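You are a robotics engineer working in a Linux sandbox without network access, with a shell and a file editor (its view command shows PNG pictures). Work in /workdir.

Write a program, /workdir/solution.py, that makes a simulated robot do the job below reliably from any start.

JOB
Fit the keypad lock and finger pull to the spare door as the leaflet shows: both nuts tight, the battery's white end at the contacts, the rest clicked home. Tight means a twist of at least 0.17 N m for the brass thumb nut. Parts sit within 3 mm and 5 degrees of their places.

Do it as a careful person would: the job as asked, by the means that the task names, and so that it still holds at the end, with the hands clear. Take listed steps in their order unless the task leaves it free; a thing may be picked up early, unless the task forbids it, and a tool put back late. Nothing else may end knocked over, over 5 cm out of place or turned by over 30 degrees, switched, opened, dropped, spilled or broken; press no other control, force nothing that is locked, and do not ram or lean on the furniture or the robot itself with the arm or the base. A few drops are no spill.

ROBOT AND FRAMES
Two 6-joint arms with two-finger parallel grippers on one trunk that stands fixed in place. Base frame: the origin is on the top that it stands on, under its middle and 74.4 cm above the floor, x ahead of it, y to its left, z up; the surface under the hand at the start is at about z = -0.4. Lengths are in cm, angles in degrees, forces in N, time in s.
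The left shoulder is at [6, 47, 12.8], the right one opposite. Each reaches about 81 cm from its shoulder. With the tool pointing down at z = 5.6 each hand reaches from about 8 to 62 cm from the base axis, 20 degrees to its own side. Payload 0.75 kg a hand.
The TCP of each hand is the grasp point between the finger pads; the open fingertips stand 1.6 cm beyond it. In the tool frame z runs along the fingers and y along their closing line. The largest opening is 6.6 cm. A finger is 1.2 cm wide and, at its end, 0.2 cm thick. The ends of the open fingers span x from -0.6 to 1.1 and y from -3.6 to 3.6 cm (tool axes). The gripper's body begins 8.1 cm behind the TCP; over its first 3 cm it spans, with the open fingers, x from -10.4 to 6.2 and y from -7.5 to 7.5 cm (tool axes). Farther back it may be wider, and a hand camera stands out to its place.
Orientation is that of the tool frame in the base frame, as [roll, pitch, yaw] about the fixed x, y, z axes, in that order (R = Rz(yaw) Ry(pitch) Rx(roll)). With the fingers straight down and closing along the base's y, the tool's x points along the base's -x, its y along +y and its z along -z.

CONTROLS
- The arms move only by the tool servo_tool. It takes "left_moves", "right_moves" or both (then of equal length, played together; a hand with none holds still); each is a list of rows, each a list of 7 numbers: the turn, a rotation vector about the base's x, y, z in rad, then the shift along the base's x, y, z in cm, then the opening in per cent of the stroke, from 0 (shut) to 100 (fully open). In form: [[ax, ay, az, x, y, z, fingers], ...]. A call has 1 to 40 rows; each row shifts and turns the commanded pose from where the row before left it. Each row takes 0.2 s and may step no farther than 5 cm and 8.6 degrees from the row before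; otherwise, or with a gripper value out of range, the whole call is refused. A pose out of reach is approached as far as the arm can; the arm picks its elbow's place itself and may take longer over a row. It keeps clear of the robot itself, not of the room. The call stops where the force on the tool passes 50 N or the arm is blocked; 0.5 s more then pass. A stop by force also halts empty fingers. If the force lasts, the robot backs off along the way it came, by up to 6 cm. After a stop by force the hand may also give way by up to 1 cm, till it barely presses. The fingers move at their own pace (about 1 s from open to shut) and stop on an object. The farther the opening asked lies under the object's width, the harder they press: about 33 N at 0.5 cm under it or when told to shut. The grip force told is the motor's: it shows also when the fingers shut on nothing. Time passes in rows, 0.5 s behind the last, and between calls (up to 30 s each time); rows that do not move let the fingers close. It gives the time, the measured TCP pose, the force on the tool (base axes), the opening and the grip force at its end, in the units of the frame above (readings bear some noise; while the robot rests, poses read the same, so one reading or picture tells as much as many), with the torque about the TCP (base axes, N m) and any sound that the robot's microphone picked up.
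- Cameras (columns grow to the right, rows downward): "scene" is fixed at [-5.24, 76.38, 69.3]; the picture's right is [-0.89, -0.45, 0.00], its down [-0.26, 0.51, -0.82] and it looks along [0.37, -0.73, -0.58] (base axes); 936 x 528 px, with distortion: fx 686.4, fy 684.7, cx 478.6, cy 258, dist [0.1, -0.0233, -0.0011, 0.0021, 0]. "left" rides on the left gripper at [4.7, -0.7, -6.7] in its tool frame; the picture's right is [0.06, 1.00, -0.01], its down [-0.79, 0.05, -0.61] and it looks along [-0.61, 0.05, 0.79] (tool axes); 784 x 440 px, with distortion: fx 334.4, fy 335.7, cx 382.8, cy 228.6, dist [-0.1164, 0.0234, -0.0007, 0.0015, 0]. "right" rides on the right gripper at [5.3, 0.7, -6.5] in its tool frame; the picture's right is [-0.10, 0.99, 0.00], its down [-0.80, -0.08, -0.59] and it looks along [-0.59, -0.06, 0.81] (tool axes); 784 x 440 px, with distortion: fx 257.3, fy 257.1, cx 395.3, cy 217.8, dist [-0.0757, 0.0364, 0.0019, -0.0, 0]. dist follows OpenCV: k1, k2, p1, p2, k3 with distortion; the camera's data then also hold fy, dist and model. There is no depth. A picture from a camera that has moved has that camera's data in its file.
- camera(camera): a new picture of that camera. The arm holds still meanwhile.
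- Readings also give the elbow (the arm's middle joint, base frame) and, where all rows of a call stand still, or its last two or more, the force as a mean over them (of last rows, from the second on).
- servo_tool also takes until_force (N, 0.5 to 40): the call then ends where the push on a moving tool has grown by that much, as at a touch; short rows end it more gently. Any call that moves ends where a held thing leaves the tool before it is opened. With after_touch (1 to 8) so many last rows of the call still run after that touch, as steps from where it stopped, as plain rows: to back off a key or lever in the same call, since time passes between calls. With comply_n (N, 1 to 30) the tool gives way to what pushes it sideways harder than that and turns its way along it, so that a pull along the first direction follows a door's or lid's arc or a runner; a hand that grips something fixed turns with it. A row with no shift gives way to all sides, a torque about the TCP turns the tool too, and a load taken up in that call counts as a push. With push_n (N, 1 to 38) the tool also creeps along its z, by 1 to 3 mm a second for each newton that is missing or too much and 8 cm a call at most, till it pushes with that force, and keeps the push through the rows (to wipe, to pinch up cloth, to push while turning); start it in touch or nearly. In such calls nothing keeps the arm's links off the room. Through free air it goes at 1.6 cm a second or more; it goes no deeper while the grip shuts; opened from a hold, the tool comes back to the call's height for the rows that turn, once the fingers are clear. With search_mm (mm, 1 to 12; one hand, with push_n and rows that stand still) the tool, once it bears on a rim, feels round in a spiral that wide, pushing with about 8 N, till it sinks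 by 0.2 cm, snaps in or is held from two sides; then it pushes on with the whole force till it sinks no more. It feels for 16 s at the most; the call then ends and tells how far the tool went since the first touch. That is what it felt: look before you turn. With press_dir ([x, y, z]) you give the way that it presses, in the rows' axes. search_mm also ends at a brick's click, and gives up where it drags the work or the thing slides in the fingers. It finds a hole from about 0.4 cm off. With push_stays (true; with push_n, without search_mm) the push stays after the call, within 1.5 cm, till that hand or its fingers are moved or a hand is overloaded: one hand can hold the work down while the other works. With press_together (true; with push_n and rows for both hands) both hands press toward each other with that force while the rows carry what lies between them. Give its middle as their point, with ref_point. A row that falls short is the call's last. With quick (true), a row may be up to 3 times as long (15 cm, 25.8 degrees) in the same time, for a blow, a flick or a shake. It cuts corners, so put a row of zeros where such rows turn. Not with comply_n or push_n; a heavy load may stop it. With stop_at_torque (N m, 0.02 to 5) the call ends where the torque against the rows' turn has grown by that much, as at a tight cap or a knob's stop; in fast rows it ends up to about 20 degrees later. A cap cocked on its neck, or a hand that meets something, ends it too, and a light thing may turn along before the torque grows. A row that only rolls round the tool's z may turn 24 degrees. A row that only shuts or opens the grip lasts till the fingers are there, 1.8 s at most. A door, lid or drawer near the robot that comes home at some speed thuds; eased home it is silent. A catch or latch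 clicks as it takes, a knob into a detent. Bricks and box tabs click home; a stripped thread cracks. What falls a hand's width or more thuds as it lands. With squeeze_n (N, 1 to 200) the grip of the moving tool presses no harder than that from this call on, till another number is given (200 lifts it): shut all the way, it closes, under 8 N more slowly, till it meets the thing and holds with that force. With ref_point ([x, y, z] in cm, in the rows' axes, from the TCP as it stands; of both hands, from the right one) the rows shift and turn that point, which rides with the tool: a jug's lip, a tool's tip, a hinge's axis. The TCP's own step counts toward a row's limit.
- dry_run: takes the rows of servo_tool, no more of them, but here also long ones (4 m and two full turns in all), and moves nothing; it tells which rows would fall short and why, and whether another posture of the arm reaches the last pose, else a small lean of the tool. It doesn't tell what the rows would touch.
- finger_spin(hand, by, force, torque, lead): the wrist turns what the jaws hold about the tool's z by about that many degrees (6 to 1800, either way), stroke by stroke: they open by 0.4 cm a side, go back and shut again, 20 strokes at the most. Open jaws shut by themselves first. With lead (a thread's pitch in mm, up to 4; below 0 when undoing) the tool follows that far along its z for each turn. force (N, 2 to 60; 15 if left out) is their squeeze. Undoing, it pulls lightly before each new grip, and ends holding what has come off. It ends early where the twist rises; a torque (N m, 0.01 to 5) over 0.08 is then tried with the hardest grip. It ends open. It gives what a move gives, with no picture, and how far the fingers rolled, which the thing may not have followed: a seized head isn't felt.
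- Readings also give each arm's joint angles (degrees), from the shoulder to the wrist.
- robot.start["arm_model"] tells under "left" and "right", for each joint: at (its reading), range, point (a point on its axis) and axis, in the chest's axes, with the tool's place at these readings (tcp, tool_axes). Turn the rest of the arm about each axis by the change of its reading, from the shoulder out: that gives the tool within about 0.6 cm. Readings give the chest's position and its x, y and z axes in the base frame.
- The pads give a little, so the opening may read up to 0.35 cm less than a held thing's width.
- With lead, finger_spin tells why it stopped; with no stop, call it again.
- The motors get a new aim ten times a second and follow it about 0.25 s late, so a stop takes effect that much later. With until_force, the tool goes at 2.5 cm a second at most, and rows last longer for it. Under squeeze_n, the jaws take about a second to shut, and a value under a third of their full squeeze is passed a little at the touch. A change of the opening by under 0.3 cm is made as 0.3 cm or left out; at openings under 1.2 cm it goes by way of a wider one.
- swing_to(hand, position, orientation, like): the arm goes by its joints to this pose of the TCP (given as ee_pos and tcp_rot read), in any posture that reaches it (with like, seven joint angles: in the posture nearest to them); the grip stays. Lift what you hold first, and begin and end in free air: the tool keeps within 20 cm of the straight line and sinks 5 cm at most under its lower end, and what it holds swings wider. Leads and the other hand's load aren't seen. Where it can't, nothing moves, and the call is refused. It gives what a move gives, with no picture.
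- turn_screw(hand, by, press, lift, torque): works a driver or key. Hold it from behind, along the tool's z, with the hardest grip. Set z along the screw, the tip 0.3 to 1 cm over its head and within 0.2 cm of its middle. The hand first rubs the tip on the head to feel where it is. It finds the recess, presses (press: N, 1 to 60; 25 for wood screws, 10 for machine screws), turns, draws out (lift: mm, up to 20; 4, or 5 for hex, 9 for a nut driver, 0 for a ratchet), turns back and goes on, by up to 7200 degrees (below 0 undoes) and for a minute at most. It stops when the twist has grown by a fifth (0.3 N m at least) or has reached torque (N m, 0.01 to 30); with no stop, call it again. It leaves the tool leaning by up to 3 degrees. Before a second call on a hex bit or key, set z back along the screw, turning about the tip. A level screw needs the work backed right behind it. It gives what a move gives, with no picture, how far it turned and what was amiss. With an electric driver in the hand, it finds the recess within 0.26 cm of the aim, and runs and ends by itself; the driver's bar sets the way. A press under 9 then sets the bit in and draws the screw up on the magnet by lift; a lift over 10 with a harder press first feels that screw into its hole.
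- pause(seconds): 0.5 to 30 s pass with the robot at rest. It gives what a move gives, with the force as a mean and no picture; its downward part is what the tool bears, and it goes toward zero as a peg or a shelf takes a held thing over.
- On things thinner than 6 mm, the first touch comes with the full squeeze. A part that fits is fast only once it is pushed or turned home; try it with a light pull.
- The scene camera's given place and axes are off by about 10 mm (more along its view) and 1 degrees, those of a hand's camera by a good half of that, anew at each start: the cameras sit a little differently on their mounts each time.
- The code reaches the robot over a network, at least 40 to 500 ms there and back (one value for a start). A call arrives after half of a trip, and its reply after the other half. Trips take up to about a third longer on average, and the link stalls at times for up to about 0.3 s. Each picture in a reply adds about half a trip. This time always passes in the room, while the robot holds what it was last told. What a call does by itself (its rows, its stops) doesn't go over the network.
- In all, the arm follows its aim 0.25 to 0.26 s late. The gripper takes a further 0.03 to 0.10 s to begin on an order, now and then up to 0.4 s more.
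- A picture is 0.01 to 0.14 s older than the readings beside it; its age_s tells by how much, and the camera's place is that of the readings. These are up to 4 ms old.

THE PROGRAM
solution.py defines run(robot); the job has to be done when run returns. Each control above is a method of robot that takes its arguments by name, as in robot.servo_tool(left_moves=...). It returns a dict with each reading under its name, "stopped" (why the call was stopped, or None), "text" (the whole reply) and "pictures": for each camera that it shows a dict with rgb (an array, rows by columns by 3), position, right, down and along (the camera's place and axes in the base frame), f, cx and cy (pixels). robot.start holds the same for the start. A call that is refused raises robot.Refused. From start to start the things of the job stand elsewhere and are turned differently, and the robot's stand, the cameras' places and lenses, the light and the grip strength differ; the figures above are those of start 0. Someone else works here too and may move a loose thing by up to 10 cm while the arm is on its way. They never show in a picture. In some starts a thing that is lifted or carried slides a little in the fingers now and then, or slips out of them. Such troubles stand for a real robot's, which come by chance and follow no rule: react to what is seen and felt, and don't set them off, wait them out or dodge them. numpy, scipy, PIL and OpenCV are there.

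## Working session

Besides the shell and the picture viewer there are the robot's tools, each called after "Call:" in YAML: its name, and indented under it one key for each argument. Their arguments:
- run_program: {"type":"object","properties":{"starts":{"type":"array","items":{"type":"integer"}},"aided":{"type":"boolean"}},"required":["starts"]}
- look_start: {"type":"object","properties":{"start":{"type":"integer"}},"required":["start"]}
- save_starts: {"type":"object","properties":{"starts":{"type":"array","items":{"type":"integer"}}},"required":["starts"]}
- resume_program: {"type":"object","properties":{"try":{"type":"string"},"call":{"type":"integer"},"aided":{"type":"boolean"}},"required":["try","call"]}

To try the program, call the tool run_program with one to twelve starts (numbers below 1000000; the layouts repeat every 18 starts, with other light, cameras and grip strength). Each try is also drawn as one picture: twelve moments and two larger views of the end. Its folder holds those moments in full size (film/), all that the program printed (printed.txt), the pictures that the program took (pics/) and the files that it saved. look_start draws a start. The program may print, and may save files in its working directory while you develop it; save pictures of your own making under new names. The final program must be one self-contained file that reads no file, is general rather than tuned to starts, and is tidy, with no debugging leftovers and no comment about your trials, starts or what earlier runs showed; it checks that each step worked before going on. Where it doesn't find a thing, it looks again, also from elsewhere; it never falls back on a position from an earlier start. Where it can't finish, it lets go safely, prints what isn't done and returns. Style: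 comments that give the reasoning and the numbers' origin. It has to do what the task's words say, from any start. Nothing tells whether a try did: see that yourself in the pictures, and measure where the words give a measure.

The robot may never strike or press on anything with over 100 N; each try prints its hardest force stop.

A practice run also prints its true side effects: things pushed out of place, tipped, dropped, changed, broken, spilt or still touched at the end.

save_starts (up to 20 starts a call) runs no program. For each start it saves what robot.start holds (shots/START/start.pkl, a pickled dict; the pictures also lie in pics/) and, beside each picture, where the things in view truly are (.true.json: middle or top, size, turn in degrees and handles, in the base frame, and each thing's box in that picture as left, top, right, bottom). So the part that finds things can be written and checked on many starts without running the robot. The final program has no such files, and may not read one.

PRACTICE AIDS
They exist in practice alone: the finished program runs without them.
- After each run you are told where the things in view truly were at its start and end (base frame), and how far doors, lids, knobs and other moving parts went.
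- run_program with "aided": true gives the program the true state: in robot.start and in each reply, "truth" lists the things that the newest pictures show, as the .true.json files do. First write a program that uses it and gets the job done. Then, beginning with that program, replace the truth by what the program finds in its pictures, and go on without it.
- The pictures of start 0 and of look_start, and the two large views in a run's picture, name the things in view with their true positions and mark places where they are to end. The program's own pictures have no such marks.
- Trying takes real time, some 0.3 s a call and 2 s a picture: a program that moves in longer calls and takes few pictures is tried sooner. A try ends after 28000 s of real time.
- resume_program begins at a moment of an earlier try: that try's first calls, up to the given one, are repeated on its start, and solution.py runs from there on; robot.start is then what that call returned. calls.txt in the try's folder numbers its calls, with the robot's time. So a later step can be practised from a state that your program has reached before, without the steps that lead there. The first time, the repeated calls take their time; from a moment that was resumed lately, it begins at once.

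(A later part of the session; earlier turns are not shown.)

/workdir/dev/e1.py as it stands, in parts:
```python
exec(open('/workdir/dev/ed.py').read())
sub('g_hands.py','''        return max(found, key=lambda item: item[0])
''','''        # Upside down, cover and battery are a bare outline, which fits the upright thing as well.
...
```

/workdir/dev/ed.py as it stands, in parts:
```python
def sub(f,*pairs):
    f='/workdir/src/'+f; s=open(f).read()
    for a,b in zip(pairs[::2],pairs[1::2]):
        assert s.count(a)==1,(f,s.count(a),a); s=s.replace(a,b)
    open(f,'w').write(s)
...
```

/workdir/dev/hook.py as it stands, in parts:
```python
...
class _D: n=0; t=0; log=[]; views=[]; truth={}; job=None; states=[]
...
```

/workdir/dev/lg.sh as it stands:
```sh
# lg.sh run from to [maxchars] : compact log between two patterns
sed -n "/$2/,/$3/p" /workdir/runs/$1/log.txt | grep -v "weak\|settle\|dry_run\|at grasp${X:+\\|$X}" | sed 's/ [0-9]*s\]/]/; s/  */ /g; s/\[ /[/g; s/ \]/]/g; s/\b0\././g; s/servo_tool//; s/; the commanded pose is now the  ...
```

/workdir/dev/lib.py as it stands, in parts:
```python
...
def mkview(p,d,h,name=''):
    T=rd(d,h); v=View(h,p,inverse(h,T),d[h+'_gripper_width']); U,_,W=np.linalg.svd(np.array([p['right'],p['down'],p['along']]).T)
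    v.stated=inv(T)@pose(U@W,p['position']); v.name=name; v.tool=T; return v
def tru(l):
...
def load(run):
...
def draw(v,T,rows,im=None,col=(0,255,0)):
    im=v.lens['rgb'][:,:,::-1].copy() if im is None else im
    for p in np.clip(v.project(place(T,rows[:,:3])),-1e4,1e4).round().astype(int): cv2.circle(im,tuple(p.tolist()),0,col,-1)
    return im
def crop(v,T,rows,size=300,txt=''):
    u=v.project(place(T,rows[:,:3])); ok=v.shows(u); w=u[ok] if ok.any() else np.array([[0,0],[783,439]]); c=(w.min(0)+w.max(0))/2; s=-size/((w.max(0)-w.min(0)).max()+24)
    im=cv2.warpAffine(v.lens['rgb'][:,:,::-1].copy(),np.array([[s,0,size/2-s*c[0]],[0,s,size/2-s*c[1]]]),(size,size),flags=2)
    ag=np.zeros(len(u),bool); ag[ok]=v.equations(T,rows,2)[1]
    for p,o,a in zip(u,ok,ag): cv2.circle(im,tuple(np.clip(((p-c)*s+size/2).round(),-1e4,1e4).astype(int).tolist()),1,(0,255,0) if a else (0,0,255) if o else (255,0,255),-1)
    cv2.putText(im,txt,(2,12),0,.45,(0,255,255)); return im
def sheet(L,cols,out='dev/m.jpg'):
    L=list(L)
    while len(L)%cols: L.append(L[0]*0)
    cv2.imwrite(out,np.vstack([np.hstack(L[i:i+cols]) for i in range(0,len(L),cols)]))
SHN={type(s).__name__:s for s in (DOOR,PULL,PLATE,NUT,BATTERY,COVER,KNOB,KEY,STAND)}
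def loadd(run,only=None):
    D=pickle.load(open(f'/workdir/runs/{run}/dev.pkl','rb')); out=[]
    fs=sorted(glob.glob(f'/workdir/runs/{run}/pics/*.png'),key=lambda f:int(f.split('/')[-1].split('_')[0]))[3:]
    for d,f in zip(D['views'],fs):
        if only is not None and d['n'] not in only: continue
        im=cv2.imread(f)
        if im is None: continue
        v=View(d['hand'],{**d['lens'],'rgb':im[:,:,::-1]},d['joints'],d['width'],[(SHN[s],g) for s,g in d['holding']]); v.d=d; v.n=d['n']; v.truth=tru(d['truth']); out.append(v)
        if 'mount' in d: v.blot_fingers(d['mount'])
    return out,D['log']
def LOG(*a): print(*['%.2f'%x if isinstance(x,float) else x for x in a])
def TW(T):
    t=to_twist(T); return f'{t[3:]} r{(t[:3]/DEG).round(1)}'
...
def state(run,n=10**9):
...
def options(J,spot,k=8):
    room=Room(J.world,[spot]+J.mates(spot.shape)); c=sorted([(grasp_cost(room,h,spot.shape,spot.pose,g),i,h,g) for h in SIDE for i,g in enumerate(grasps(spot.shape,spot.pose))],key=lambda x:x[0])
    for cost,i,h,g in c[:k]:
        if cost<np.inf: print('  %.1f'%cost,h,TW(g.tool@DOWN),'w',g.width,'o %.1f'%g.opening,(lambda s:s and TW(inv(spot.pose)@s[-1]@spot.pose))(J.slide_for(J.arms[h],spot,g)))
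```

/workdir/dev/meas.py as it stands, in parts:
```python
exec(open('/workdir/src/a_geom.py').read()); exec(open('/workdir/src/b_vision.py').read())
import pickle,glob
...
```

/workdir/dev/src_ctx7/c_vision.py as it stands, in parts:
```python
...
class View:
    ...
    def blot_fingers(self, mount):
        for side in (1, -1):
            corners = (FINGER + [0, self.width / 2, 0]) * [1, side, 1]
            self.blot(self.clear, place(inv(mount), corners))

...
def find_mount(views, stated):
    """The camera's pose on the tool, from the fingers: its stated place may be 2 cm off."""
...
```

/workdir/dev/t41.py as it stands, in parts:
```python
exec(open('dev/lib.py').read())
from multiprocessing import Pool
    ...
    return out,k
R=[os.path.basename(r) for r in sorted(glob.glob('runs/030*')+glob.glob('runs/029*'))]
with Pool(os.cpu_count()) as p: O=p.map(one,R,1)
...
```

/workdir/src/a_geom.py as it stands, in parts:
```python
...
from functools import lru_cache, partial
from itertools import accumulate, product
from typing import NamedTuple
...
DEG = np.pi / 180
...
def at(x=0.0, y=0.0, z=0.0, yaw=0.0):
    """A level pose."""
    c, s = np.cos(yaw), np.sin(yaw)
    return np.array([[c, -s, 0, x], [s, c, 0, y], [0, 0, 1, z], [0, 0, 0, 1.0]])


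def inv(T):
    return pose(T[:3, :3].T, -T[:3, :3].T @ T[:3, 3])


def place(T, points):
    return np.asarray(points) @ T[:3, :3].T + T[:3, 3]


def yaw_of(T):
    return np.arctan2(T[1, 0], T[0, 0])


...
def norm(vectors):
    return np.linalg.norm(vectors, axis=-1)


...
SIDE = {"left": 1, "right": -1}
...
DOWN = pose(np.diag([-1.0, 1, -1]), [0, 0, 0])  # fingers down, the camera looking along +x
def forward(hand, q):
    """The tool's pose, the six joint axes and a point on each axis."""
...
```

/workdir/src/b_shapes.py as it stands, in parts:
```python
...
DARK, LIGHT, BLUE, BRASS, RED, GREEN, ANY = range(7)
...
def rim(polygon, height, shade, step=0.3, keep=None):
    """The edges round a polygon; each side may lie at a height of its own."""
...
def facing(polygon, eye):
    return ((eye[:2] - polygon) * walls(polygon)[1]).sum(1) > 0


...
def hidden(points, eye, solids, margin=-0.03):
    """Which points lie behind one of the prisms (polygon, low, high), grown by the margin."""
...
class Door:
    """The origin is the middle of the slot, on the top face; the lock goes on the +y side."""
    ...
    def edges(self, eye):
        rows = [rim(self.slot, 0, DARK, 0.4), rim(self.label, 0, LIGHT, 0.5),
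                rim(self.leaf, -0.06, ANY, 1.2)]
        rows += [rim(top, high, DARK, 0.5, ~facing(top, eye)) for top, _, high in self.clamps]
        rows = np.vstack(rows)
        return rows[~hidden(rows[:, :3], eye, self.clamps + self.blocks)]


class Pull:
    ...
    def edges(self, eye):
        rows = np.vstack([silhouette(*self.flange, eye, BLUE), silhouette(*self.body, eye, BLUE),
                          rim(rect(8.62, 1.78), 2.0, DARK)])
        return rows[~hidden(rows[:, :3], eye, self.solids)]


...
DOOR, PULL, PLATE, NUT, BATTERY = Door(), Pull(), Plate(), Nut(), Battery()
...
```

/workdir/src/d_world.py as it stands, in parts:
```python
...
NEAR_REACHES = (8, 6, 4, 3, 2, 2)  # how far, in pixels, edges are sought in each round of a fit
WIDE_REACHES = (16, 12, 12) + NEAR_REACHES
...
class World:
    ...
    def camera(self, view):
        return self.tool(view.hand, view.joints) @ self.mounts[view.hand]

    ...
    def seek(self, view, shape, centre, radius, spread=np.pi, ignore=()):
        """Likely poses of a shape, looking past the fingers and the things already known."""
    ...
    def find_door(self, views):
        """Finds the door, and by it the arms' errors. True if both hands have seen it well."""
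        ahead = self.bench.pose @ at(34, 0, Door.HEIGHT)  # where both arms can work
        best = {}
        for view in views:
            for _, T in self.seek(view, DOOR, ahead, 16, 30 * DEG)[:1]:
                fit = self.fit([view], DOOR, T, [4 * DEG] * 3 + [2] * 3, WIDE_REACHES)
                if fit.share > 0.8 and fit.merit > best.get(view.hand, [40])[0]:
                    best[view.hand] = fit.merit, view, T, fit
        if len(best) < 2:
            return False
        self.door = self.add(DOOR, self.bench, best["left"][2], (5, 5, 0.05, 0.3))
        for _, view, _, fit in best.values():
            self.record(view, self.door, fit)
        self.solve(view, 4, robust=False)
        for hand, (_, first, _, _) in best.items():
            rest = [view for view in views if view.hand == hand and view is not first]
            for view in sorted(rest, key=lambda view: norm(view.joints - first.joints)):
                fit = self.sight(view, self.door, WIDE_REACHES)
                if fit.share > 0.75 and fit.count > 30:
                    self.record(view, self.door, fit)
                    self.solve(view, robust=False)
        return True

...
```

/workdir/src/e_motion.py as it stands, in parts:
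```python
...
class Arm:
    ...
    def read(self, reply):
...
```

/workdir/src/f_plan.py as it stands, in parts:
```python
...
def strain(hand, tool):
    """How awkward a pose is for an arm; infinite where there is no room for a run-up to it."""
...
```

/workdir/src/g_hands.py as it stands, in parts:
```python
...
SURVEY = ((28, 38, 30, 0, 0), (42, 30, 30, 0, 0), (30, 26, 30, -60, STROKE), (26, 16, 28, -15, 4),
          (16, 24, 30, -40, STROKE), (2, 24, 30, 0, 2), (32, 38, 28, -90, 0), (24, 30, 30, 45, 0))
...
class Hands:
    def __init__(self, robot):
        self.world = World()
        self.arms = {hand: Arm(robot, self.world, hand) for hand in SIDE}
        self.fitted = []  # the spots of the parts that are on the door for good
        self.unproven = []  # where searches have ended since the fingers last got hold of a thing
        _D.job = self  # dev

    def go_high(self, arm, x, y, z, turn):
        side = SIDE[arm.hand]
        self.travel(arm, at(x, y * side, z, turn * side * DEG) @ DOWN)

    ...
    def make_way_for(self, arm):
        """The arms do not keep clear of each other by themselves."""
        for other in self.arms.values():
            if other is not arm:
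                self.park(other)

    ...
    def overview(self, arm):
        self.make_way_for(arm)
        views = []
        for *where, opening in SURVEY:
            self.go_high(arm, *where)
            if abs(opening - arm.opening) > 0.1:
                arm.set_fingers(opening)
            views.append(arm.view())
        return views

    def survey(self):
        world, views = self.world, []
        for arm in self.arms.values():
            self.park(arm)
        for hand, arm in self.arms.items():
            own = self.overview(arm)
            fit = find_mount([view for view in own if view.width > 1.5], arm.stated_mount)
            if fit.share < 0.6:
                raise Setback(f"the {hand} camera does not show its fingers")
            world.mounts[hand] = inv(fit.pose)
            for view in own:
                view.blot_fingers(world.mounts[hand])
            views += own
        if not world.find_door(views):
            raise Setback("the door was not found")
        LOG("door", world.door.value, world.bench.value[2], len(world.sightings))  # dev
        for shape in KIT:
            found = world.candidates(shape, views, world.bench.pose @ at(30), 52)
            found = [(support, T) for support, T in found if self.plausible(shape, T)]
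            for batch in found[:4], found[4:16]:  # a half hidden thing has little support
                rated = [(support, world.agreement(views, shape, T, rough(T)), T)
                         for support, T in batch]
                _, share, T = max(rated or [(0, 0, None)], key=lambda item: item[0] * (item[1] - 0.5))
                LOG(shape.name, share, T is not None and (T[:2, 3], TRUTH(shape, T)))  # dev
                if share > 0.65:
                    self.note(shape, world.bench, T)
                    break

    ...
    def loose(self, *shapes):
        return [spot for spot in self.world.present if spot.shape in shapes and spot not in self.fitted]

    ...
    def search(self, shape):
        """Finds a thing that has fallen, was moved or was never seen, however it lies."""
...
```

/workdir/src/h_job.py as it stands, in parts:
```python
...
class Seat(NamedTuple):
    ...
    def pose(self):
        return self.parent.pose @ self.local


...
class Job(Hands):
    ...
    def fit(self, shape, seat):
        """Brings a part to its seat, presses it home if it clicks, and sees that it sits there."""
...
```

View /workdir/dev/m.jpg

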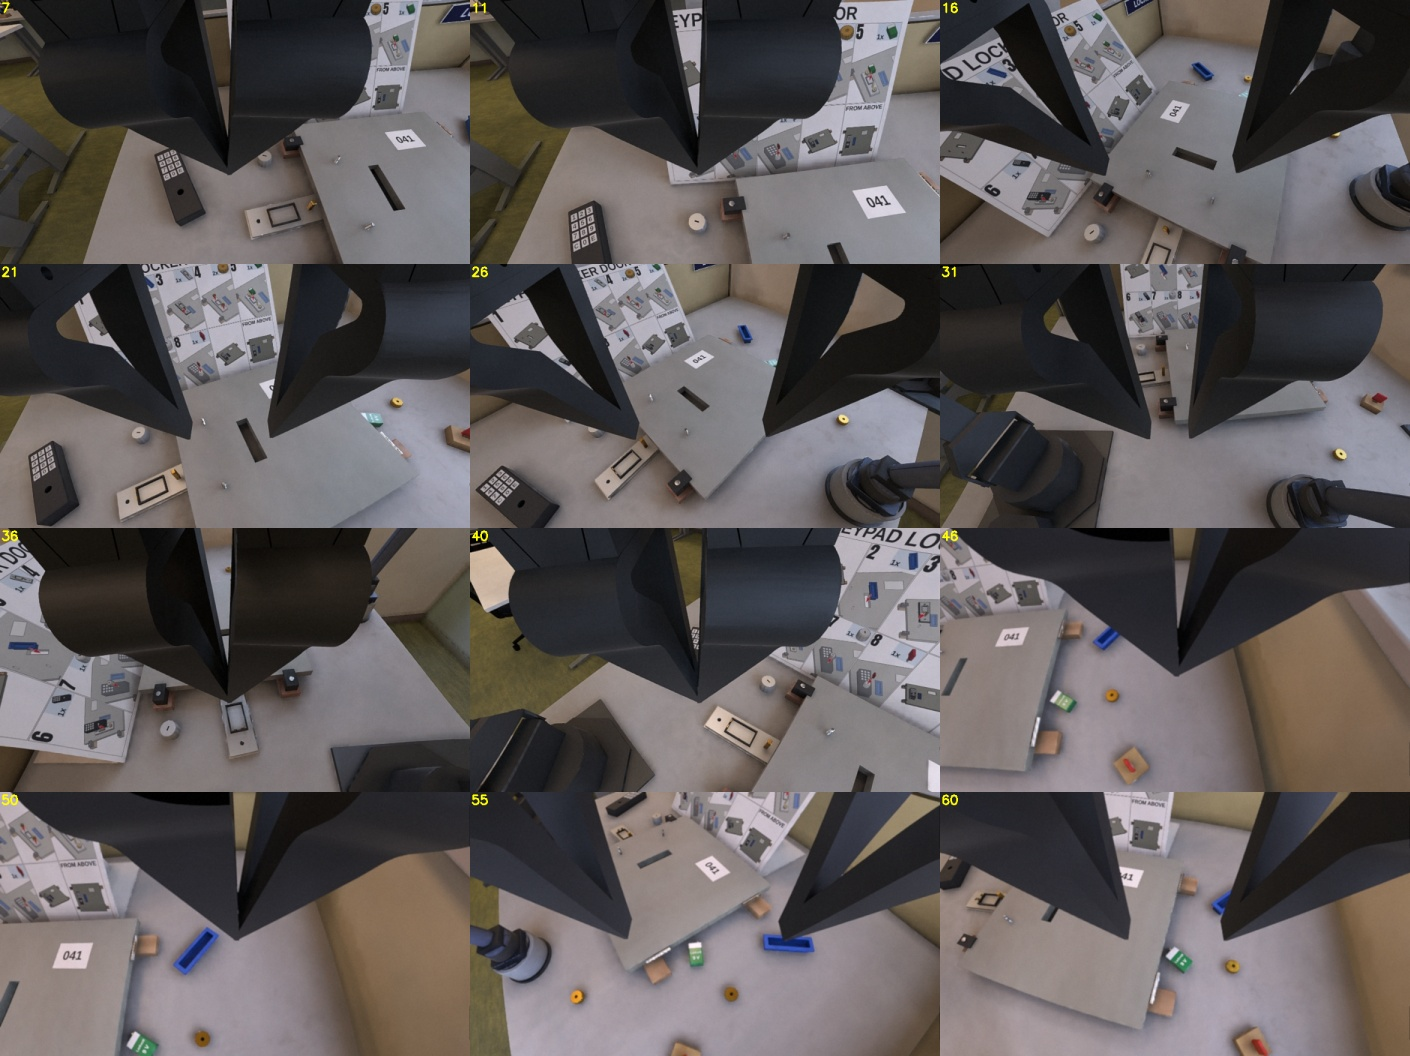

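```bash
cd /workdir && sed -n '/^class Door/,/^class Pull/p' src/b_shapes.py && cat > dev/t42.py <<'EOF'
exec(open('dev/lib.py').read())
def survey_views(run):
    al=[v['n'] for v in pickle.load(open(f'runs/{run}/dev.pkl','rb'))['views']][:16]
    A,log=loadd(run,al); W=World(); sh=[]
    for h in SIDE:
        vs=[v for v in A if v.hand==h]; p=vs[0].lens; st=inv(forward(h,vs[0].joints)[0])@pose(np.column_stack([p['right'],p['down'],p['along']]),p['position'])
        f=find_mount([v for v in vs if v.width>1.5],st); W.mounts[h]=inv(f.pose); sh.append(f.share)
        for v in vs: v.blot_fingers(W.mounts[h])
    return W,A,sh
if __name__=='__main__':
    W,A,sh=survey_views(sys.argv[1]); print(sh); ahead=W.bench.pose@at(34,0,Door.HEIGHT); L=[]
    for v in A:
        for s,T in W.seek(v,DOOR,ahead,16,30*DEG)[:1]:
            f=W.fit([v],DOOR,T,[4*DEG]*3+[2]*3,WIDE_REACHES); U=W.camera(v)@f.pose
            LOG(v.n,v.hand,float(s),T[:3,3],yaw_of(T)/DEG,f.count,f.share,TW(inv(T)@U))
            if v.hand=='right': L.append(crop(v,f.pose,DOOR.edges(inv(f.pose)[:3,3]),400,str(v.n)))
    sheet(L,4)
EOF
python dev/t42.py 032_start84
```

```text
class Door:
    """The origin is the middle of the slot, on the top face; the lock goes on the +y side."""
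    name, face, period, cell = "door", 0.0, 2 * np.pi, 0.5
    HEIGHT, THICK, LOCK_Y, STUD_X, STUD_TOP = 3.8, 1.8, 7.5, 6.6, 2.2
    leaf, slot, label = rect(36, 37, 0, -5.02), rect(9.36, 2.36), rect(5.24, 7.44, 10, -11.5)
    clamps = [(rect(2.4, 3.78, x, 14.61), 0, 0.3) for x in (-13, 13)]
    blocks = [(rect(2.4, 2.9, x, 15.05), -3.8, 0) for x in (-13, 13)]
    battens = [(rect(3.6, 44, x, -5), -3.8, -1.8) for x in (-13, 13)]
    hinges = [(rect(5, 0.6, x, -23.85), -1.3, -0.3) for x in (-12, 12)]
    studs = [(rect(0.5, 0.5, x, 7.5), 0, 2.2) for x in (-STUD_X, STUD_X)]
    solids = [(leaf, -THICK, 0)] + clamps + blocks + battens + hinges + studs

    def edges(self, eye):
        rows = [rim(self.slot, 0, DARK, 0.4), rim(self.label, 0, LIGHT, 0.5),
                rim(self.leaf, -0.06, ANY, 1.2)]
        rows += [rim(top, high, DARK, 0.5, ~facing(top, eye)) for top, _, high in self.clamps]
        rows = np.vstack(rows)
        return rows[~hidden(rows[:, :3], eye, self.clamps + self.blocks)]


class Pull:
[1.0, 0.9941860465116279]
6 left 0.55 [34.   11.17  3.4 ] 6.82 148 1.00 [ 0.72 -1.09 -0.88] r[ 0.   3.7 -2.1]
9 left 0.51 [34.5  11.17  3.4 ] 4.09 122 0.95 [ 0.41 -0.68 -0.03] r[0.1 3.9 0.5]
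13 left 0.61 [34.5  12.17  3.4 ] 4.09 211 0.99 [ 0.52 -0.94 -1.18] r[1.4 3.  0.7]
17 left 0.47 [34.5  12.17  3.4 ] 9.55 113 0.83 [ 1.   -0.29 -1.26] r[ 1.1  2.8 -4.3]
21 left 0.54 [33.   13.17  3.4 ] 6.82 118 0.60 [ 1.19 -0.55 -1.  ] r[ 4.5  0.8 -0.5]
25 left 0.30 [23.33  0.5   3.4 ] -17.73 21 0.28 [ 1.13 -0.84 -5.99] r[-15.    4.3  -4.5]
29 left 0.28 [38.5  16.17  3.4 ] -17.73 19 0.30 [-0.36  0.78  1.19] r[ 2.2  8.  -2.7]
32 left 0.37 [34.5  12.67  3.4 ] 4.09 58 0.68 [ 0.17 -1.4  -1.46] r[ 5.1 -1.4  1.4]
37 right 0.56 [38.5   7.67  3.4 ] 6.82 117 0.70 [ 0.6   1.1  -0.92] r[-0.1 -1.4 -3. ]
40 right 0.49 [38.5   8.67  3.4 ] 4.09 93 0.71 [ 0.44  1.29 -1.37] r[ 1.2 -2.1  0.1]
44 right 0.61 [39.    8.67  3.4 ] 4.09 146 0.71 [-0.04  0.86 -0.75] r[-0.6 -2.  -0.9]
48 right 0.45 [39.    9.67  3.4 ] 4.09 100 0.78 [-0.55  0.34 -0.15] r[ 0.1 -2.4 -1.2]
52 right 0.63 [39.    9.67  3.4 ] 4.09 145 0.71 [-0.53 -0.13  0.45] r[-0.3 -2.3 -1.6]
56 right 0.31 [28.83  5.17  3.4 ] -28.64 25 0.33 [-1.    2.12 -0.79] r[  8.7 -10.4  -2.2]
60 right 0.27 [39.5  -7.67  3.4 ] -6.82 9 0.16 [ 1.8   1.91 -2.24] r[-1.1 19.7 10.9]
63 right 0.32 [ 32.   -16.17   3.4 ] 12.27 40 0.24 [ 1.73  0.19 -1.37] r[-7.3  2.7 -5.1]
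```

View /workdir/dev/m.jpg

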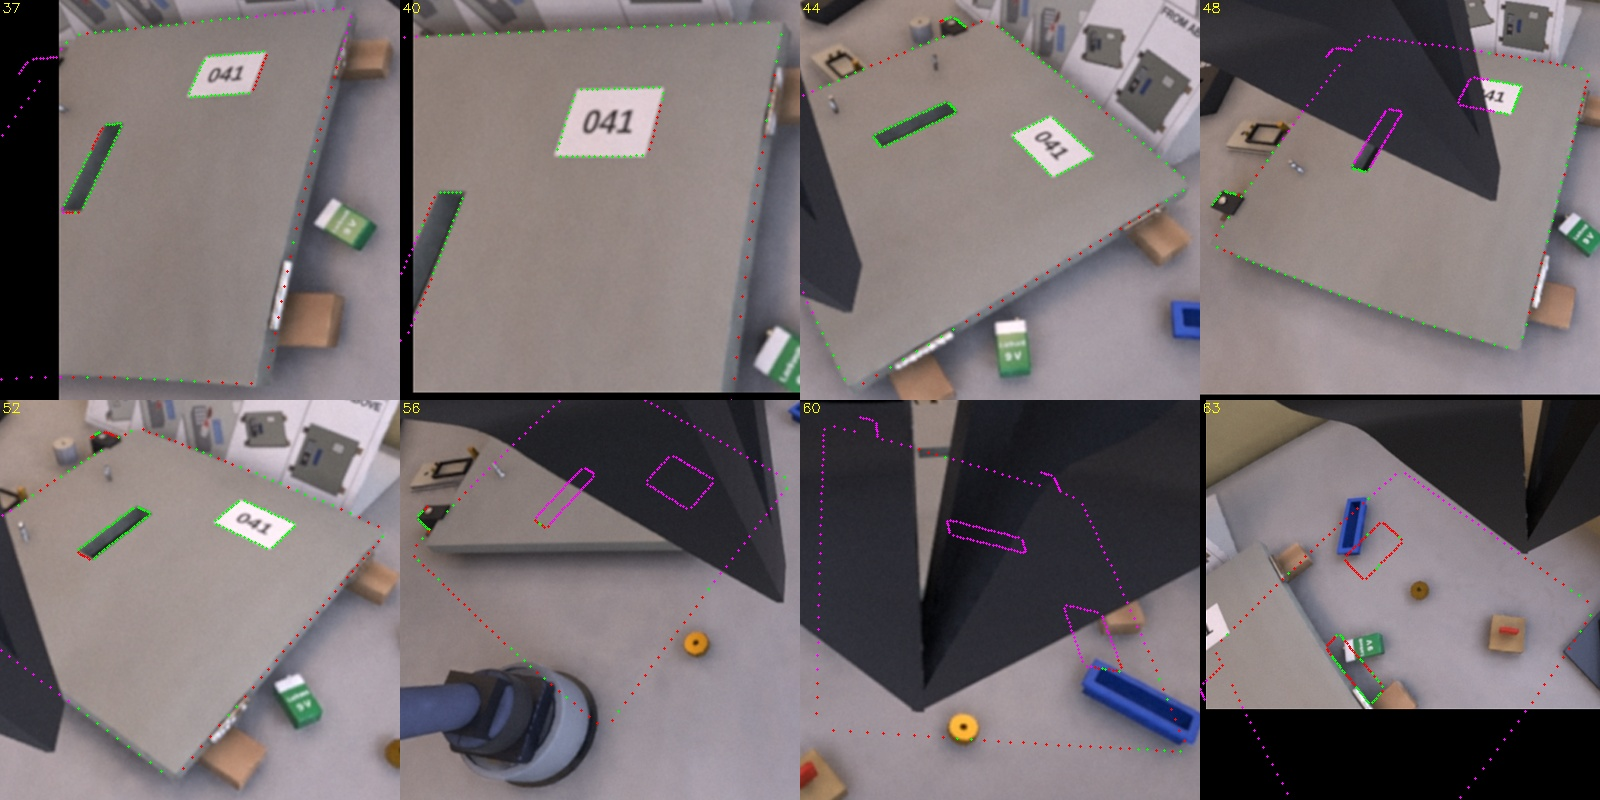

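```bash
cd /workdir && sed -n '/^def rim/,/^def floor_seen/p' src/b_shapes.py | head -50 && cat > dev/t43.py <<'EOF'
__name__='x'; exec(open('dev/t42.py').read()); __name__='__main__'
from multiprocessing import Pool
class Far(Door):
    def edges(self, eye):
        rows = [rim(self.slot, 0, DARK, 0.4), rim(self.label, 0, LIGHT, 0.5), rim(self.leaf, -0.06, ANY, 1.2, ~facing(self.leaf,eye))]
        rows += [rim(top, high, DARK, 0.5, ~facing(top, eye)) for top, _, high in self.clamps]
        rows = np.vstack(rows)
        return rows[~hidden(rows[:, :3], eye, self.clamps + self.blocks)]
FAR=Far()
def one(run):
    W,A,sh=survey_views(run); ahead=W.bench.pose@at(34,0,Door.HEIGHT); o=[]
    for v in A[:5]+A[8:13]:
        for s,T in W.seek(v,DOOR,ahead,16,30*DEG)[:1]:
            d=[4*DEG]*3+[2]*3
            a=W.fit([v],DOOR,T,d,WIDE_REACHES); b0=W.fit([v],FAR,T,d,WIDE_REACHES); b=W.fit([v],DOOR,W.camera(v)@b0.pose,d,(3,2,2))
            c=W.fit([v],DOOR,T,d,(6,6,4,4,3,3,2,2))
            o.append((v.hand=='right',s,a.share,b0.share,b.share,c.share))
    return run,sh,np.array(o)
R=[os.path.basename(r) for r in sorted(glob.glob('runs/029*')+glob.glob('runs/030*')+glob.glob('runs/032*'))]
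with Pool(2) as p: O=p.map(one,R,1)
for r,sh,o in O:
    m=[o[o[:,0]==h][:,2:].max(0) for h in (0,1)]
    if min(m[0][0],m[1][0])<.9: print(r,np.array(sh),*m)
print('mount min',min(min(sh) for _,sh,_ in O))
o=np.vstack([o for *_,o in O]); print(len(o),(o[:,2:]>.85).mean(0),(o[:,[2,4]].max(1)>.85).mean(),(o[:,[2,5]].max(1)>.85).mean(),o[:,2:].mean(0))
EOF
timeout 570 python dev/t43.py
```

```text
def rim(polygon, height, shade, step=0.3, keep=None):
    """The edges round a polygon; each side may lie at a height of its own."""
    sides, normals = walls(polygon)
    heights = np.broadcast_to(height, len(polygon))
    keep = np.ones(len(polygon), bool) if keep is None else np.asarray(keep, bool)
    if len(polygon) > 8:
        zeros = np.zeros(len(polygon))
        rows = np.c_[polygon + sides / 2, heights, unit(sides), zeros, normals, zeros,
                     zeros + shade, norm(sides), zeros][keep]
        rows[::6, 11] = 1
        return rows
    return np.vstack([np.empty((0, 12))] + [
        line([*corner, z], [*(corner + side), z], [*normal, 0], shade, step)
        for corner, side, normal, z, kept in zip(polygon, sides, normals, heights, keep) if kept])


def facing(polygon, eye):
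    return ((eye[:2] - polygon) * walls(polygon)[1]).sum(1) > 0


def silhouette(polygon, low, high, eye, shade, step=0.3, foot=True):
    """The outline of a prism: the edges between a face that is seen and one that is not."""
    front = facing(polygon, eye)
    normals = walls(polygon)[1]
    rows = [rim(polygon, high, shade, step, front != (eye[2] > high)),
            rim(polygon, low, shade, step, foot & (front != (eye[2] < low)))]
    rows[0][:, 8], rows[1][:, 8] = 1, -1
    for i in np.flatnonzero(front != np.roll(front, 1)):
        outward = [*(normals[i] + normals[i - 1]), 0]
        rows.append(line([*polygon[i], low], [*polygon[i], high], outward, shade, step))
    return np.vstack(rows)


def floor_seen(polygon, low, high, eye, shade):
029_start24 [0.95 0.99] [0.99 0.99 0.99 0.99] [0.85 0.86 0.92 0.93]
032_start84 [1.   0.99] [1.   1.   1.   0.99] [0.78 1.   1.   0.83]
mount min 0.9244186046511628
330 [0.78 0.82 0.85 0.58] 0.8666666666666667 0.8121212121212121 [0.87 0.89 0.89 0.8 ]
```

```bash
cd /workdir && cat > /tmp/e.py <<'EOF'
exec(open('/workdir/dev/ed.py').read())
sub('b_shapes.py','''    def edges(self, eye):
        rows = [rim(self.slot, 0, DARK, 0.4), rim(self.label, 0, LIGHT, 0.5),
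                rim(self.leaf, -0.06, ANY, 1.2)]''','''    def __init__(self, near_sides=True):
        self.near_sides = near_sides

    def edges(self, eye):
        rows = [rim(self.slot, 0, DARK, 0.4), rim(self.label, 0, LIGHT, 0.5),
                rim(self.leaf, -0.06, ANY, 1.2, self.near_sides | ~facing(self.leaf, eye))]''')
sub('d_world.py','''                fit = self.fit([view], DOOR, T, [4 * DEG] * 3 + [2] * 3, WIDE_REACHES)
                if fit.share > 0.8 and''','''                # On the sides that face the camera, the lower edge would pass for the upper one.
                fit = self.fit([view], Door(near_sides=False), T, doubt, WIDE_REACHES)
                fit = self.fit([view], DOOR, self.camera(view) @ fit.pose, doubt, NEAR_REACHES[3:])
                if fit.share > 0.7 and''',
'''        best = {}
        for view in views:''','''        best, doubt = {}, [4 * DEG] * 3 + [2] * 3
        for view in views:''')
sub('a_geom.py','accumulate, product','accumulate, cycle, product')
sub('g_hands.py','''        _D.job = self  # dev''','''        self.variants = {hand: cycle((0, 1, -1)) for hand in SIDE}
        _D.job = self  # dev''',
'''        self.make_way_for(arm)
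        views = []
        for *where, opening in SURVEY:
            self.go_high(arm, *where)''','''        """Pictures of all that lies on this arm's side; each time from somewhat other places."""
        self.make_way_for(arm)
        views, variant = [], next(self.variants[arm.hand])
        for x, y, z, turn, opening in SURVEY:
            self.go_high(arm, x, y, z - 3 * abs(variant), turn + 12 * variant)''',
'''        world, views = self.world, []
        for arm in self.arms.values():''','''        world, views = self.world, []
        world.mounts.clear()
        for arm in self.arms.values():''')
EOF
python /tmp/e.py && cat > /tmp/t.py <<'EOF'
__name__='x'; exec(open('dev/t42.py').read())
for r in ('032_start84','029_start24','032_start85'):
    W,A,sh=survey_views(r); print(W.find_door(A),W.door.value,[(h[0],f.count,round(f.share,2)) for h,_,_,f in W.sightings])
for v in (1,-1): print([round(strain('left',at(x,y,z-3,(t+12*v)*DEG)@DOWN),1) for x,y,z,t,_ in SURVEY])
EOF
python /tmp/t.py; grep -n '!!' runs/032_start{78,79,80,87}/log.txt | cut -c1-120
```

```text
True [37.23  9.74  3.8   0.07] [('l', 211, 0.99), ('r', 195, 0.95), ('l', 147, 0.99), ('l', 122, 0.95), ('l', 185, 0.94), ('l', 111, 0.82), ('l', 87, 1.0), ('l', 82, 1.0), ('r', 164, 0.97), ('r', 104, 0.79), ('r', 31, 0.97), ('r', 100, 0.78), ('r', 37, 0.97)]
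True [36.16 -6.46  3.8  -0.13] [('l', 200, 0.99), ('r', 172, 0.92), ('l', 87, 0.95), ('l', 136, 0.94), ('l', 185, 0.92), ('l', 116, 0.99), ('l', 31, 1.0), ('r', 110, 0.92), ('r', 70, 0.77), ('r', 152, 0.84), ('r', 65, 1.0), ('r', 113, 0.84), ('r', 88, 1.0), ('r', 74, 0.97)]
True [40.55  2.71  3.8  -0.13] [('l', 216, 0.97), ('r', 192, 0.95), ('l', 106, 0.89), ('l', 193, 0.97), ('l', 206, 0.95), ('l', 182, 0.98), ('l', 156, 0.99), ('r', 115, 0.9), ('r', 115, 0.98), ('r', 190, 0.93), ('r', 139, 0.89), ('r', 48, 0.76)]
[np.float64(0.1), np.float64(0.1), np.float64(0.0), np.float64(0.2), np.float64(0.1), np.float64(1.0), np.float64(0.3), np.float64(0.8)]
[np.float64(0.0), np.float64(0.0), np.float64(0.1), np.float64(0.1), np.float64(0.0), np.float64(0.6), np.float64(0.5), np.float64(0.4)]
runs/032_start78/log.txt:62:[240 396s]   !! the thumb nut cannot be got from where it lies
runs/032_start78/log.txt:69:[262 436s]   !! the thumb nut cannot be got from where it lies
runs/032_start78/log.txt:77:[285 476s]   !! the thumb nut cannot be got from where it lies
runs/032_start79/log.txt:101:[451 810s]   !! the right arm cannot reach [43.  2.  8.]
runs/032_start79/log.txt:105:[458 819s]   !! the right arm cannot reach [43.  2.  8.]
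runs/032_start80/log.txt:60:[199 384s]   !! the lock plate has slipped
runs/032_start80/log.txt:76:[238 464s]   !! the lock plate has slipped
runs/032_start80/log.txt:92:[277 541s]   !! the lock plate has slipped
runs/032_start87/log.txt:85:[415 828s]   !! the thumb nut is not under the hand
runs/032_start87/log.txt:177:[761 1509s]   !! the keypad cover is not under the hand
runs/032_start87/log.txt:187:[783 1548s]   !! the fingers did not get round the keypad cover
runs/032_start87/log.txt:195:[802 1580s]   !! the fingers did not get round the keypad cover
runs/032_start87/log.txt:205:[826 1624s]   !! the fingers did not get round the keypad cover
```

```bash
cd /workdir && X="grip\|hover\|stroke" bash dev/lg.sh 032_start78 "== thumb nut" "== battery" 4500
```

```text
[228] == thumb nut
[229] fetch thumb nut right True [15.89 -29.56 -.67] [-.04 -.04 2.18] r[4.7 -11.4 44.8]
[235] again thumb nut [(63, .91), (63, .91)]
[236] fetch thumb nut right True [16.41 -29.48 -.69] [-.23 -.13 2.26] r[6.3 -23.4 29.6]
[240] again thumb nut [(64, .93), (64, .93)]
[240] !! the thumb nut cannot be got from where it lies
[243] == thumb nut
[257] search thumb nut [16.62 -29.59 -.71] [(92, 0), (91, 6), (90, 6), (90, 5), (89, 7), (85, 173)]
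[257] found [16.32 -29.63 -.69] truth-est [-.82 .13 -.01] yaw .0 tilt 0
[258] fetch thumb nut right True [16.32 -29.63 -.69] [-.23 -.13 2.26] r[6.3 -23.4 29.6]
[262] again thumb nut [(64, .93), (64, .93)]
[262] !! the thumb nut cannot be got from where it lies
[265] == thumb nut
[279] search thumb nut [16.64 -29.66 -.72] [(90, 0), (85, 7), (79, 171), (79, 9), (78, 10), (78, 9)]
[279] found [16.24 -29.72 -.7] truth-est [-.74 .22 -.] yaw .0 tilt 0
[280] fetch thumb nut right True [16.24 -29.72 -.7] [-.23 -.13 2.26] r[6.3 -23.4 29.6]
[284] again thumb nut [(66, .96), (66, .96)]
[285] !! the thumb nut cannot be got from where it lies
[288] == thumb nut
[304] search thumb nut [16.54 -29.77 -.73] [(92, 0), (80, 9), (77, 170), (77, 10), (74, 11), (70, 12)]
[304] found [16.14 -29.81 -.24] truth-est [-.64 .31 -.46] yaw .0 tilt 0
[305] fetch thumb nut right True [16.14 -29.81 -.24] [.11 .11 2.03] r[. . 45.]
[311] again thumb nut [(63, .91), (63, .91)]
[312] fetch thumb nut right True [16.18 -29.85 -.44] [-.23 -.13 2.26] r[6.3 -23.4 29.6]
[316] again thumb nut [(64, .93), (64, .93)]
[318] fetch thumb nut right False [16.26 -29.92 -.46] [-.04 -.04 2.63] r[4.7 -11.4 44.8]
[322] again thumb nut [(63, .91), (63, .91)]
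[334] shut 2.37 [.02 -.08 .04] r[.1 .1 -.5] [-1.81 -.79 3.71]
[337] slid 1.50 [-.13 -.18 -.01] r[.2 .2 .2] [2.2 3.3 .1]
[350] put [.26 .14 -.13] r[.4 -.9 -.] .00 [-.6 .2 13.]
[355] fetch thumb nut right True [22.8 -.76 3.3] [.11 .11 2.03] r[. . 45.]
[359] again thumb nut [(68, .99), (67, .97)]
[368] shut 2.35 [-.02 -.1 -.01] r[-. .2 -.3] [-.02 .49 2.33]
[393] above [-.02 -.07] [-.01 -.06 1.82] r[.5 -.1 -.1] [-.2 .64 1.52]
[402] down [-.02 -.06 .53] r[-.5 -.4 .] [.38 1.86 13.77] truth-est [-.17 .09 .01] yaw .0 tilt 0
[415] seated thumb nut .97 [-.13 -.01 -.13 -.] truth-est [-.09 -.03 .04] yaw -.0 tilt 0
[562] twist [-.02 .15 .16 .12 .1 .1 .08 .05 .11 .07 .23 .25 .31 .31] .06 .55
[566] == thumb nut
[567] fetch thumb nut right True [4.94 -18.46 -.64] [-. -.06 2.18] r[9.4 -9.4 89.6]
[574] again thumb nut [(66, .96), (66, .96)]
[587] shut 2.38 [.12 -.13 .02] r[.1 .2 .2] [.44 -.45 2.32]
[611] above [-.04 -.06] [.03 -.12 1.83] r[. .2 .1] [-.96 -.49 1.36]
[618] down [.29 .06 .98] r[.9 -.3 -.2] [4.41 5.35 11.4] truth-est [.05 -.47 .17] yaw .0 tilt 0
[626] above [0, .7] [. .63 1.59] r[-.4 . -.2] [-2.48 -2.74 .39]
[634] down [.16 1.01 .78] r[-7.5 -.5 -.2] [5.58 8.15 9.2] truth-est [-.05 -.44 .08] yaw -.0 tilt 9
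[634] gauge [-.08 -.34 .4]
[648] above [-.1 -.12] [-.11 -.08 1.66] r[.1 -. .1] [.02 .35 1.98]
[656] down [-.09 -.06 .56] r[.5 .2 .2] [-1.06 -1.93 11.96] truth-est [-.1 -.25 -.04] yaw -.0 tilt 0
[669] seated thumb nut .97 [-.14 .14 -.28 .] truth-est [-.11 -.52 .23] yaw -.0 tilt 0
[782] twist [-.02 .01 -. .01 .01 .09 .05 .06 .08 .02 .01 .07 .06 .06] .07 .60
[811] twist [-.03 .02 .04 .06 .03 .04 .03 -.01 .03 -.02 .04 .07 .04 .06] .07 .60
[848] twist [-.07 .05 . .04 .02 .04 .01 . .04 .03 . -.03 .04 .02] .07 .60
[869] twist [-.01 -. .01 .01 .01 .02 .05 .04 .02 .04 .02 . .05 .01] .07 .60
[890] twist [-.15 .01 .01 . .05 .01 -.01 .04 -.01 -. -.01 .06 .03 .02] .07 .60
[911] twist [.01 -.04 -. -.01 .01 .02 .05 .04 . .01 -.02 .01 -.01 -.] .07 .60
[932] twist [-.07 -.01 -.01 .03 .03 .04 -. -. .04 -. -.02 -.01 .01 .01] .07 .60
[953] twist [-.01 .02 .04 .01 -.01 .02 .04 .01 -.03 .03 .01 .02 .04 .02] .07 .60
[974] twist [-.03 -. -. -. .01 -.02 -.02 .01 -.06 .02 -. -. .03 .01] .06 .60
[995] twist [-.14 .04 .02 .04 -. .01 . -.02 -.03 -.02 .02 -.01 -. -.02] .07 .60
[1016] twist [.01 .04 .06 . .01 .03 -.02 .06 .02 .02 -.02 .04 -.01 .03] .06 .60
[1037] twist [-.04 -.01 -.03 .03 .1 .17 .15 .13 .18 .25 .2 .23 .22 .27] .07 .60
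[1042] == battery
```

```bash
cd /workdir && cat > dev/nutz.py <<'EOF'
import pickle,glob,sys,numpy as np
for r in sorted(sum([glob.glob(f'/workdir/runs/{a}*/dev.pkl') for a in sys.argv[1:]],[])):
    V=pickle.load(open(r,'rb'))['views']; L=open(r[:-7]+'log.txt').read()
    import re
    m=re.search(r'\[(\d+) \d+s\] == battery',L)
    if not m: continue
    z={}
    for v in V:
        if v['n']>int(m[1]):
            p=[t for t in v['truth'] if t['name']=='lock plate']
            for t in v['truth']:
                if 'nut' in t['name'] and p: z[t['centre'][0]>p[0]['centre'][0]]=round(t['foot_top_z'][0]-p[0]['foot_top_z'][0],2)
    print(r.split('/')[-2][-2:],z.get(False),z.get(True),end=' | ')
EOF
python dev/nutz.py 030 032; cat > /tmp/t.py <<'EOF'
exec(open('dev/lib.py').read())
J=state('032_start78',240); sp=min(J.loose(NUT),key=lambda s:norm(s.pose[:2,3]-[16,-29.5])); sp.value[:2]=[16.62,-29.59]
print(); print(place(inv(J.world.door.pose),sp.pose[:3,3])); options(J,sp,8)
EOF
python /tmp/t.py
```

```text
54 1.0 1.0 | 55 1.0 1.0 | 57 1.0 1.0 | 61 1.0 1.0 | 62 1.0 1.0 | 63 1.0 1.0 | 67 1.0 1.0 | 69 1.0 1.0 | 71 1.0 1.0 | 78 1.0 1.0 | 79 1.0 1.0 | 80 1.0 1.0 | 81 1.0 1.0 | 85 1.0 1.0 | 86 1.0 1.0 | 87 1.0 1.0 | 89 1.0 1.0 | 
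[-16.24 -25.37  -3.84]
```

```bash
cd /workdir && sed -n 90,125p runs/032_start79/log.txt | grep -v "weak\|dry_run\|grip" | cut -c1-170; echo; sed -n 48,64p runs/032_start80/log.txt | grep -v "weak\|dry_run\|settle" | cut -c1-170;  sed -n 93,112p runs/032_start80/log.txt | grep -v "weak\|dry_run\|settle\|grip\|hover" | cut -c1-170; echo; sed -n 172,222p runs/032_start87/log.txt | grep -v "weak\|dry_run\|settle\|grip" | cut -c1-170
```

```text
[430 774s]    hover 59 0.86 [ 0.01 -0.03  0.03] r[ 0.1  0.1 -0. ]
[431 778s]    settle 1 0.90
[433 779s]    hover 60 0.87 [0.   0.   0.02] r[0.1 0.2 0. ]
[436 783s]    at grasp [-0.02  0.03 -0.03] r[-0.  -0.2  0.1] [0.1 0.9 2.6] truth-est [ 0.03 -0.14  0.04] yaw -0.0 tilt 0
[437 784s]    shut 2.34 [0.03 0.02 0.07] r[-0.  -0.   0.1] [-0.9   0.37  3.48]
[449 809s]    settle 4 2.10
[451 810s]   !! the right arm cannot reach [43.  2.  8.]
[455 816s] == thumb nut
[458 819s]   !! the right arm cannot reach [43.  2.  8.]
[467 835s]    settle 1 0.19
[471 840s]    put [-0.08  0.34 -0.02] r[ 0.9  0.6 -0.1] 0.00 [ 0.1  0.8 11.3]
[475 845s] == thumb nut
[476 845s]  fetch thumb nut left True [21.99  0.27  3.79] [0.15 0.   2.03] r[0. 0. 0.]
[483 859s]    again thumb nut [(64, 0.93), (64, 0.93)]
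[486 867s]    settle 2 0.23
[488 868s]    hover 57 0.83 [-0.04  0.03  0.07] r[-0.   0.1  0. ]
[491 872s]    at grasp [-0.01  0.02 -0.02] r[-0.  -0.1  0.2] [-0.3 -1.5  2. ] truth-est [-0.15  0.15 -0.01] yaw -0.0 tilt 0
[492 873s]    shut 2.34 [-0.    0.05  0.1 ] r[-0.1 -0.   0.2] [-0.39  0.85  2.03]
[505 897s]    settle 4 1.74
[511 910s]    settle 4 0.47
[513 911s]    above [-0.05  0.05] [-0.08 -0.    1.6 ] r[-0.1 -0.3 -0.5] [ 1.48 -2.79  1.46]
[520 918s]    down [-0.08 -0.07  0.6 ] r[ 0.2  0.6 -0.7] [ 4.94 -7.13 10.3 ] truth-est [-0.24  0.38  0.01] yaw -0.0 tilt 0

[174 337s]    hover 192 0.97 [-0.04  0.09 -0.  ] r[0.2 0.  0. ]
[177 342s]    hover 181 0.98 [-0.01 -0.   -0.03] r[0.2 0.1 0. ]
[180 347s]    at grasp [-0.03 -0.    0.08] r[ 0.  -0.2  0. ] [-0.2 -0.1  3.2] truth-est [ 0.66 -0.24  0.07] yaw -0.8 tilt 0
[181 348s]    shut 0.72 [-0.02 -0.02  0.19] r[ 0.2 -0.1  0. ] [-0.91 -0.23  2.34]
[183 350s]    grip 140 1.00 change [-0.    0.01 -0.01] r[-0.2 -0.  -0.1]
[190 362s]    grip 139 0.99 change [ 0.    0.01 -0.  ] r[ 0.1 -0.3 -0. ]
[196 376s]    grip 140 0.99 change [ 0.    0.01 -0.01] r[ 0.2 -0.3 -0.1]
[198 382s]       > servo_tool {} stopped in row 8 (left hand): the held thing left the tool; the commanded pose is now the measured one
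[199 384s]    SLIP lock plate 0.72 0.00 [36.83  8.79  7.2 ]
[199 384s]   !! the lock plate has slipped
[203 391s] == lock plate
[215 407s]    search lock plate [36.83  8.79  3.75] [(96, 0), (68, 0), (32, 21)]
[215 407s]    found [36.26  5.99  3.75] truth-est [ 0.54 -0.19  0.05] yaw -0.5 tilt 0
[280 546s] == lock plate
[292 563s]    search lock plate [35.15  5.95  3.73] [(98, 6), (68, 6), (67, 6), (57, 12), (56, 11), (32, 14)]
[292 563s]    found [34.35  5.92  4.02] truth-est [ 0.55 -0.02 -0.22] yaw -0.5 tilt 6
[293 563s]  fetch lock plate left True [34.35  5.92  4.02] [-3.26  0.    3.98] r[0. 0. 0.]
[297 579s]    again lock plate [(208, 0.94), (208, 0.94), (140, 0.65), (122, 0.57)]
[308 602s]    at grasp [-0.07  0.31 -0.06] r[ 0.2 -0.1  0.1] [-0.4 -0.7  1.2] truth-est [ 0.57 -0.04 -0.13] yaw -0.4 tilt 6
[309 604s]    shut 0.72 [-0.03  0.36 -0.  ] r[-0.   0.1  0.1] [-0.73  0.57  1.11]
[321 620s]    above [-0.05  0.05] [-0.02  0.06  2.72] r[ 0.5  0.2 -0.3] [-2.85  2.4  -0.41]

[752 1492s]  fetch keypad cover left False [36.75 17.61 -0.68] [-3.34 -0.11  3.88] r[  0.   0. -45.]
[756 1498s]    again keypad cover [(167, 0.74), (167, 0.74), (167, 0.74), (111, 0.66)]
[761 1509s]    hover 37 0.41 [-0.1   0.05 -0.02] r[-0.4  0.1  1.1]
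[761 1509s]   !! the keypad cover is not under the hand
[765 1517s] == keypad cover
[766 1517s]  fetch keypad cover left False [37.02 17.39 -0.69] [-3.45 -0.15  3.88] r[ -0.  -0. -90.]
[770 1522s]    again keypad cover [(173, 0.8), (173, 0.8), (173, 0.8), (122, 0.61)]
[774 1530s]    hover 185 0.88 [0.04 0.07 0.02] r[ 0.4 -0.3 -0.1]
[778 1539s]    hover 183 0.90 [0.02 0.01 0.01] r[ 0.3 -0.2  0. ]
[782 1545s]    at grasp [-0.31  0.35 -0.83] r[-1.2 -1.5  0.1] [-0.1 -0.5 19.3] truth-est [ 0.34 -0.55 -0.01] yaw 0.4 tilt 0
[783 1548s]   !! the fingers did not get round the keypad cover
[787 1554s] == keypad cover
[788 1554s]  fetch keypad cover left False [36.86 17.45 -0.69] [-3.3   0.    3.88] r[0. 0. 0.]
[793 1562s]    again keypad cover [(226, 0.91), (226, 0.91), (172, 0.74), (168, 0.72)]
[797 1571s]    hover 64 0.86 [-0.13  0.03  0.05] r[ 0.1 -0.2 -0.1]
[801 1577s]    at grasp [-0.54 -0.45 -0.86] r[ 1.8 -1.3  0. ] [ 0.9 -2.4 17. ] truth-est [ 0.31 -0.75 -0.03] yaw 0.6 tilt 0
[802 1580s]   !! the fingers did not get round the keypad cover
[806 1586s] == keypad cover
[807 1586s]  fetch keypad cover left False [36.79 17.65 -0.67] [-3.56 -0.11  3.88] r[  -0.   -0. -135.]
[812 1597s]    again keypad cover [(181, 0.73), (181, 0.73), (181, 0.73), (133, 0.59)]
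[818 1609s]    hover 126 0.82 [0.04 0.02 0.05] r[-0.3 -0.  -0. ]
[821 1615s]    hover 112 0.74 [-0.01 -0.01 -0.02] r[-0.3  0.  -0. ]
[825 1621s]    at grasp [ 0.06  0.52 -0.81] r[-1.4  0.1  0.3] [ 0.6 -2.4 17.3] truth-est [ 0.41 -0.61 -0.05] yaw -0.5 tilt 0
[826 1624s]   !! the fingers did not get round the keypad cover
[830 1631s] == keypad cover
[831 1631s]  fetch keypad cover left False [36.59 17.71 -0.65] [-3.34  0.11  3.88] r[ 0.  0. 45.]
[836 1643s]    again keypad cover [(189, 0.76), (185, 0.75), (185, 0.75), (133, 0.6)]
[840 1651s]    hover 72 0.90 [-0.11 -0.01 -0.  ] r[ 0.3 -0.   0.1]
[844 1660s]    hover 76 0.90 [-0.02 -0.04  0.01] r[ 0.2 -0.   0.1]
[847 1665s]    hover 71 0.89 [ 0.02  0.01 -0.01] r[ 0.3 -0.   0. ]
[853 1673s]    at grasp [-0.13 -0.36 -0.4 ] r[ 1.4 -0.   0.2] [ 1.4 -1.7 16. ] truth-est [ 0.15 -0.56  0.  ] yaw -0.4 tilt 0
[854 1674s]    shut 0.00 [-0.13 -0.36 -0.4 ] r[ 1.4 -0.   0.2] [ 1.55 -1.45 15.2 ]
[857 1678s]    slid 1.50 [ 0.52 -0.21  0.01] r[0.1 0.2 0.3] [ 1.5 -4.  14.6]
[862 1684s]  fetch keypad cover left True [36.97 18.82 -0.71] [0.15 0.   2.78] r[0. 0. 0.]
```

```bash
cd /workdir && cat > /tmp/t.py <<'EOF'
exec(open('dev/lib.py').read())
V,_=loadd('032_start78',[235,240,249,253,257]); L=[]
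for v in V[:4]:
    c=v.d['camera']; im=None
    for s,T in v.d['present']:
        sh=SHN[s]; rows=np.vstack([rim(p,h,ANY,0.15) for p,l,h in sh.solids]); im=draw(v,inv(c)@T,rows,im)
    L.append(cv2.rotate(im,cv2.ROTATE_180))
sheet(L,2)
EOF
python /tmp/t.py
```

```text
(no output)
```

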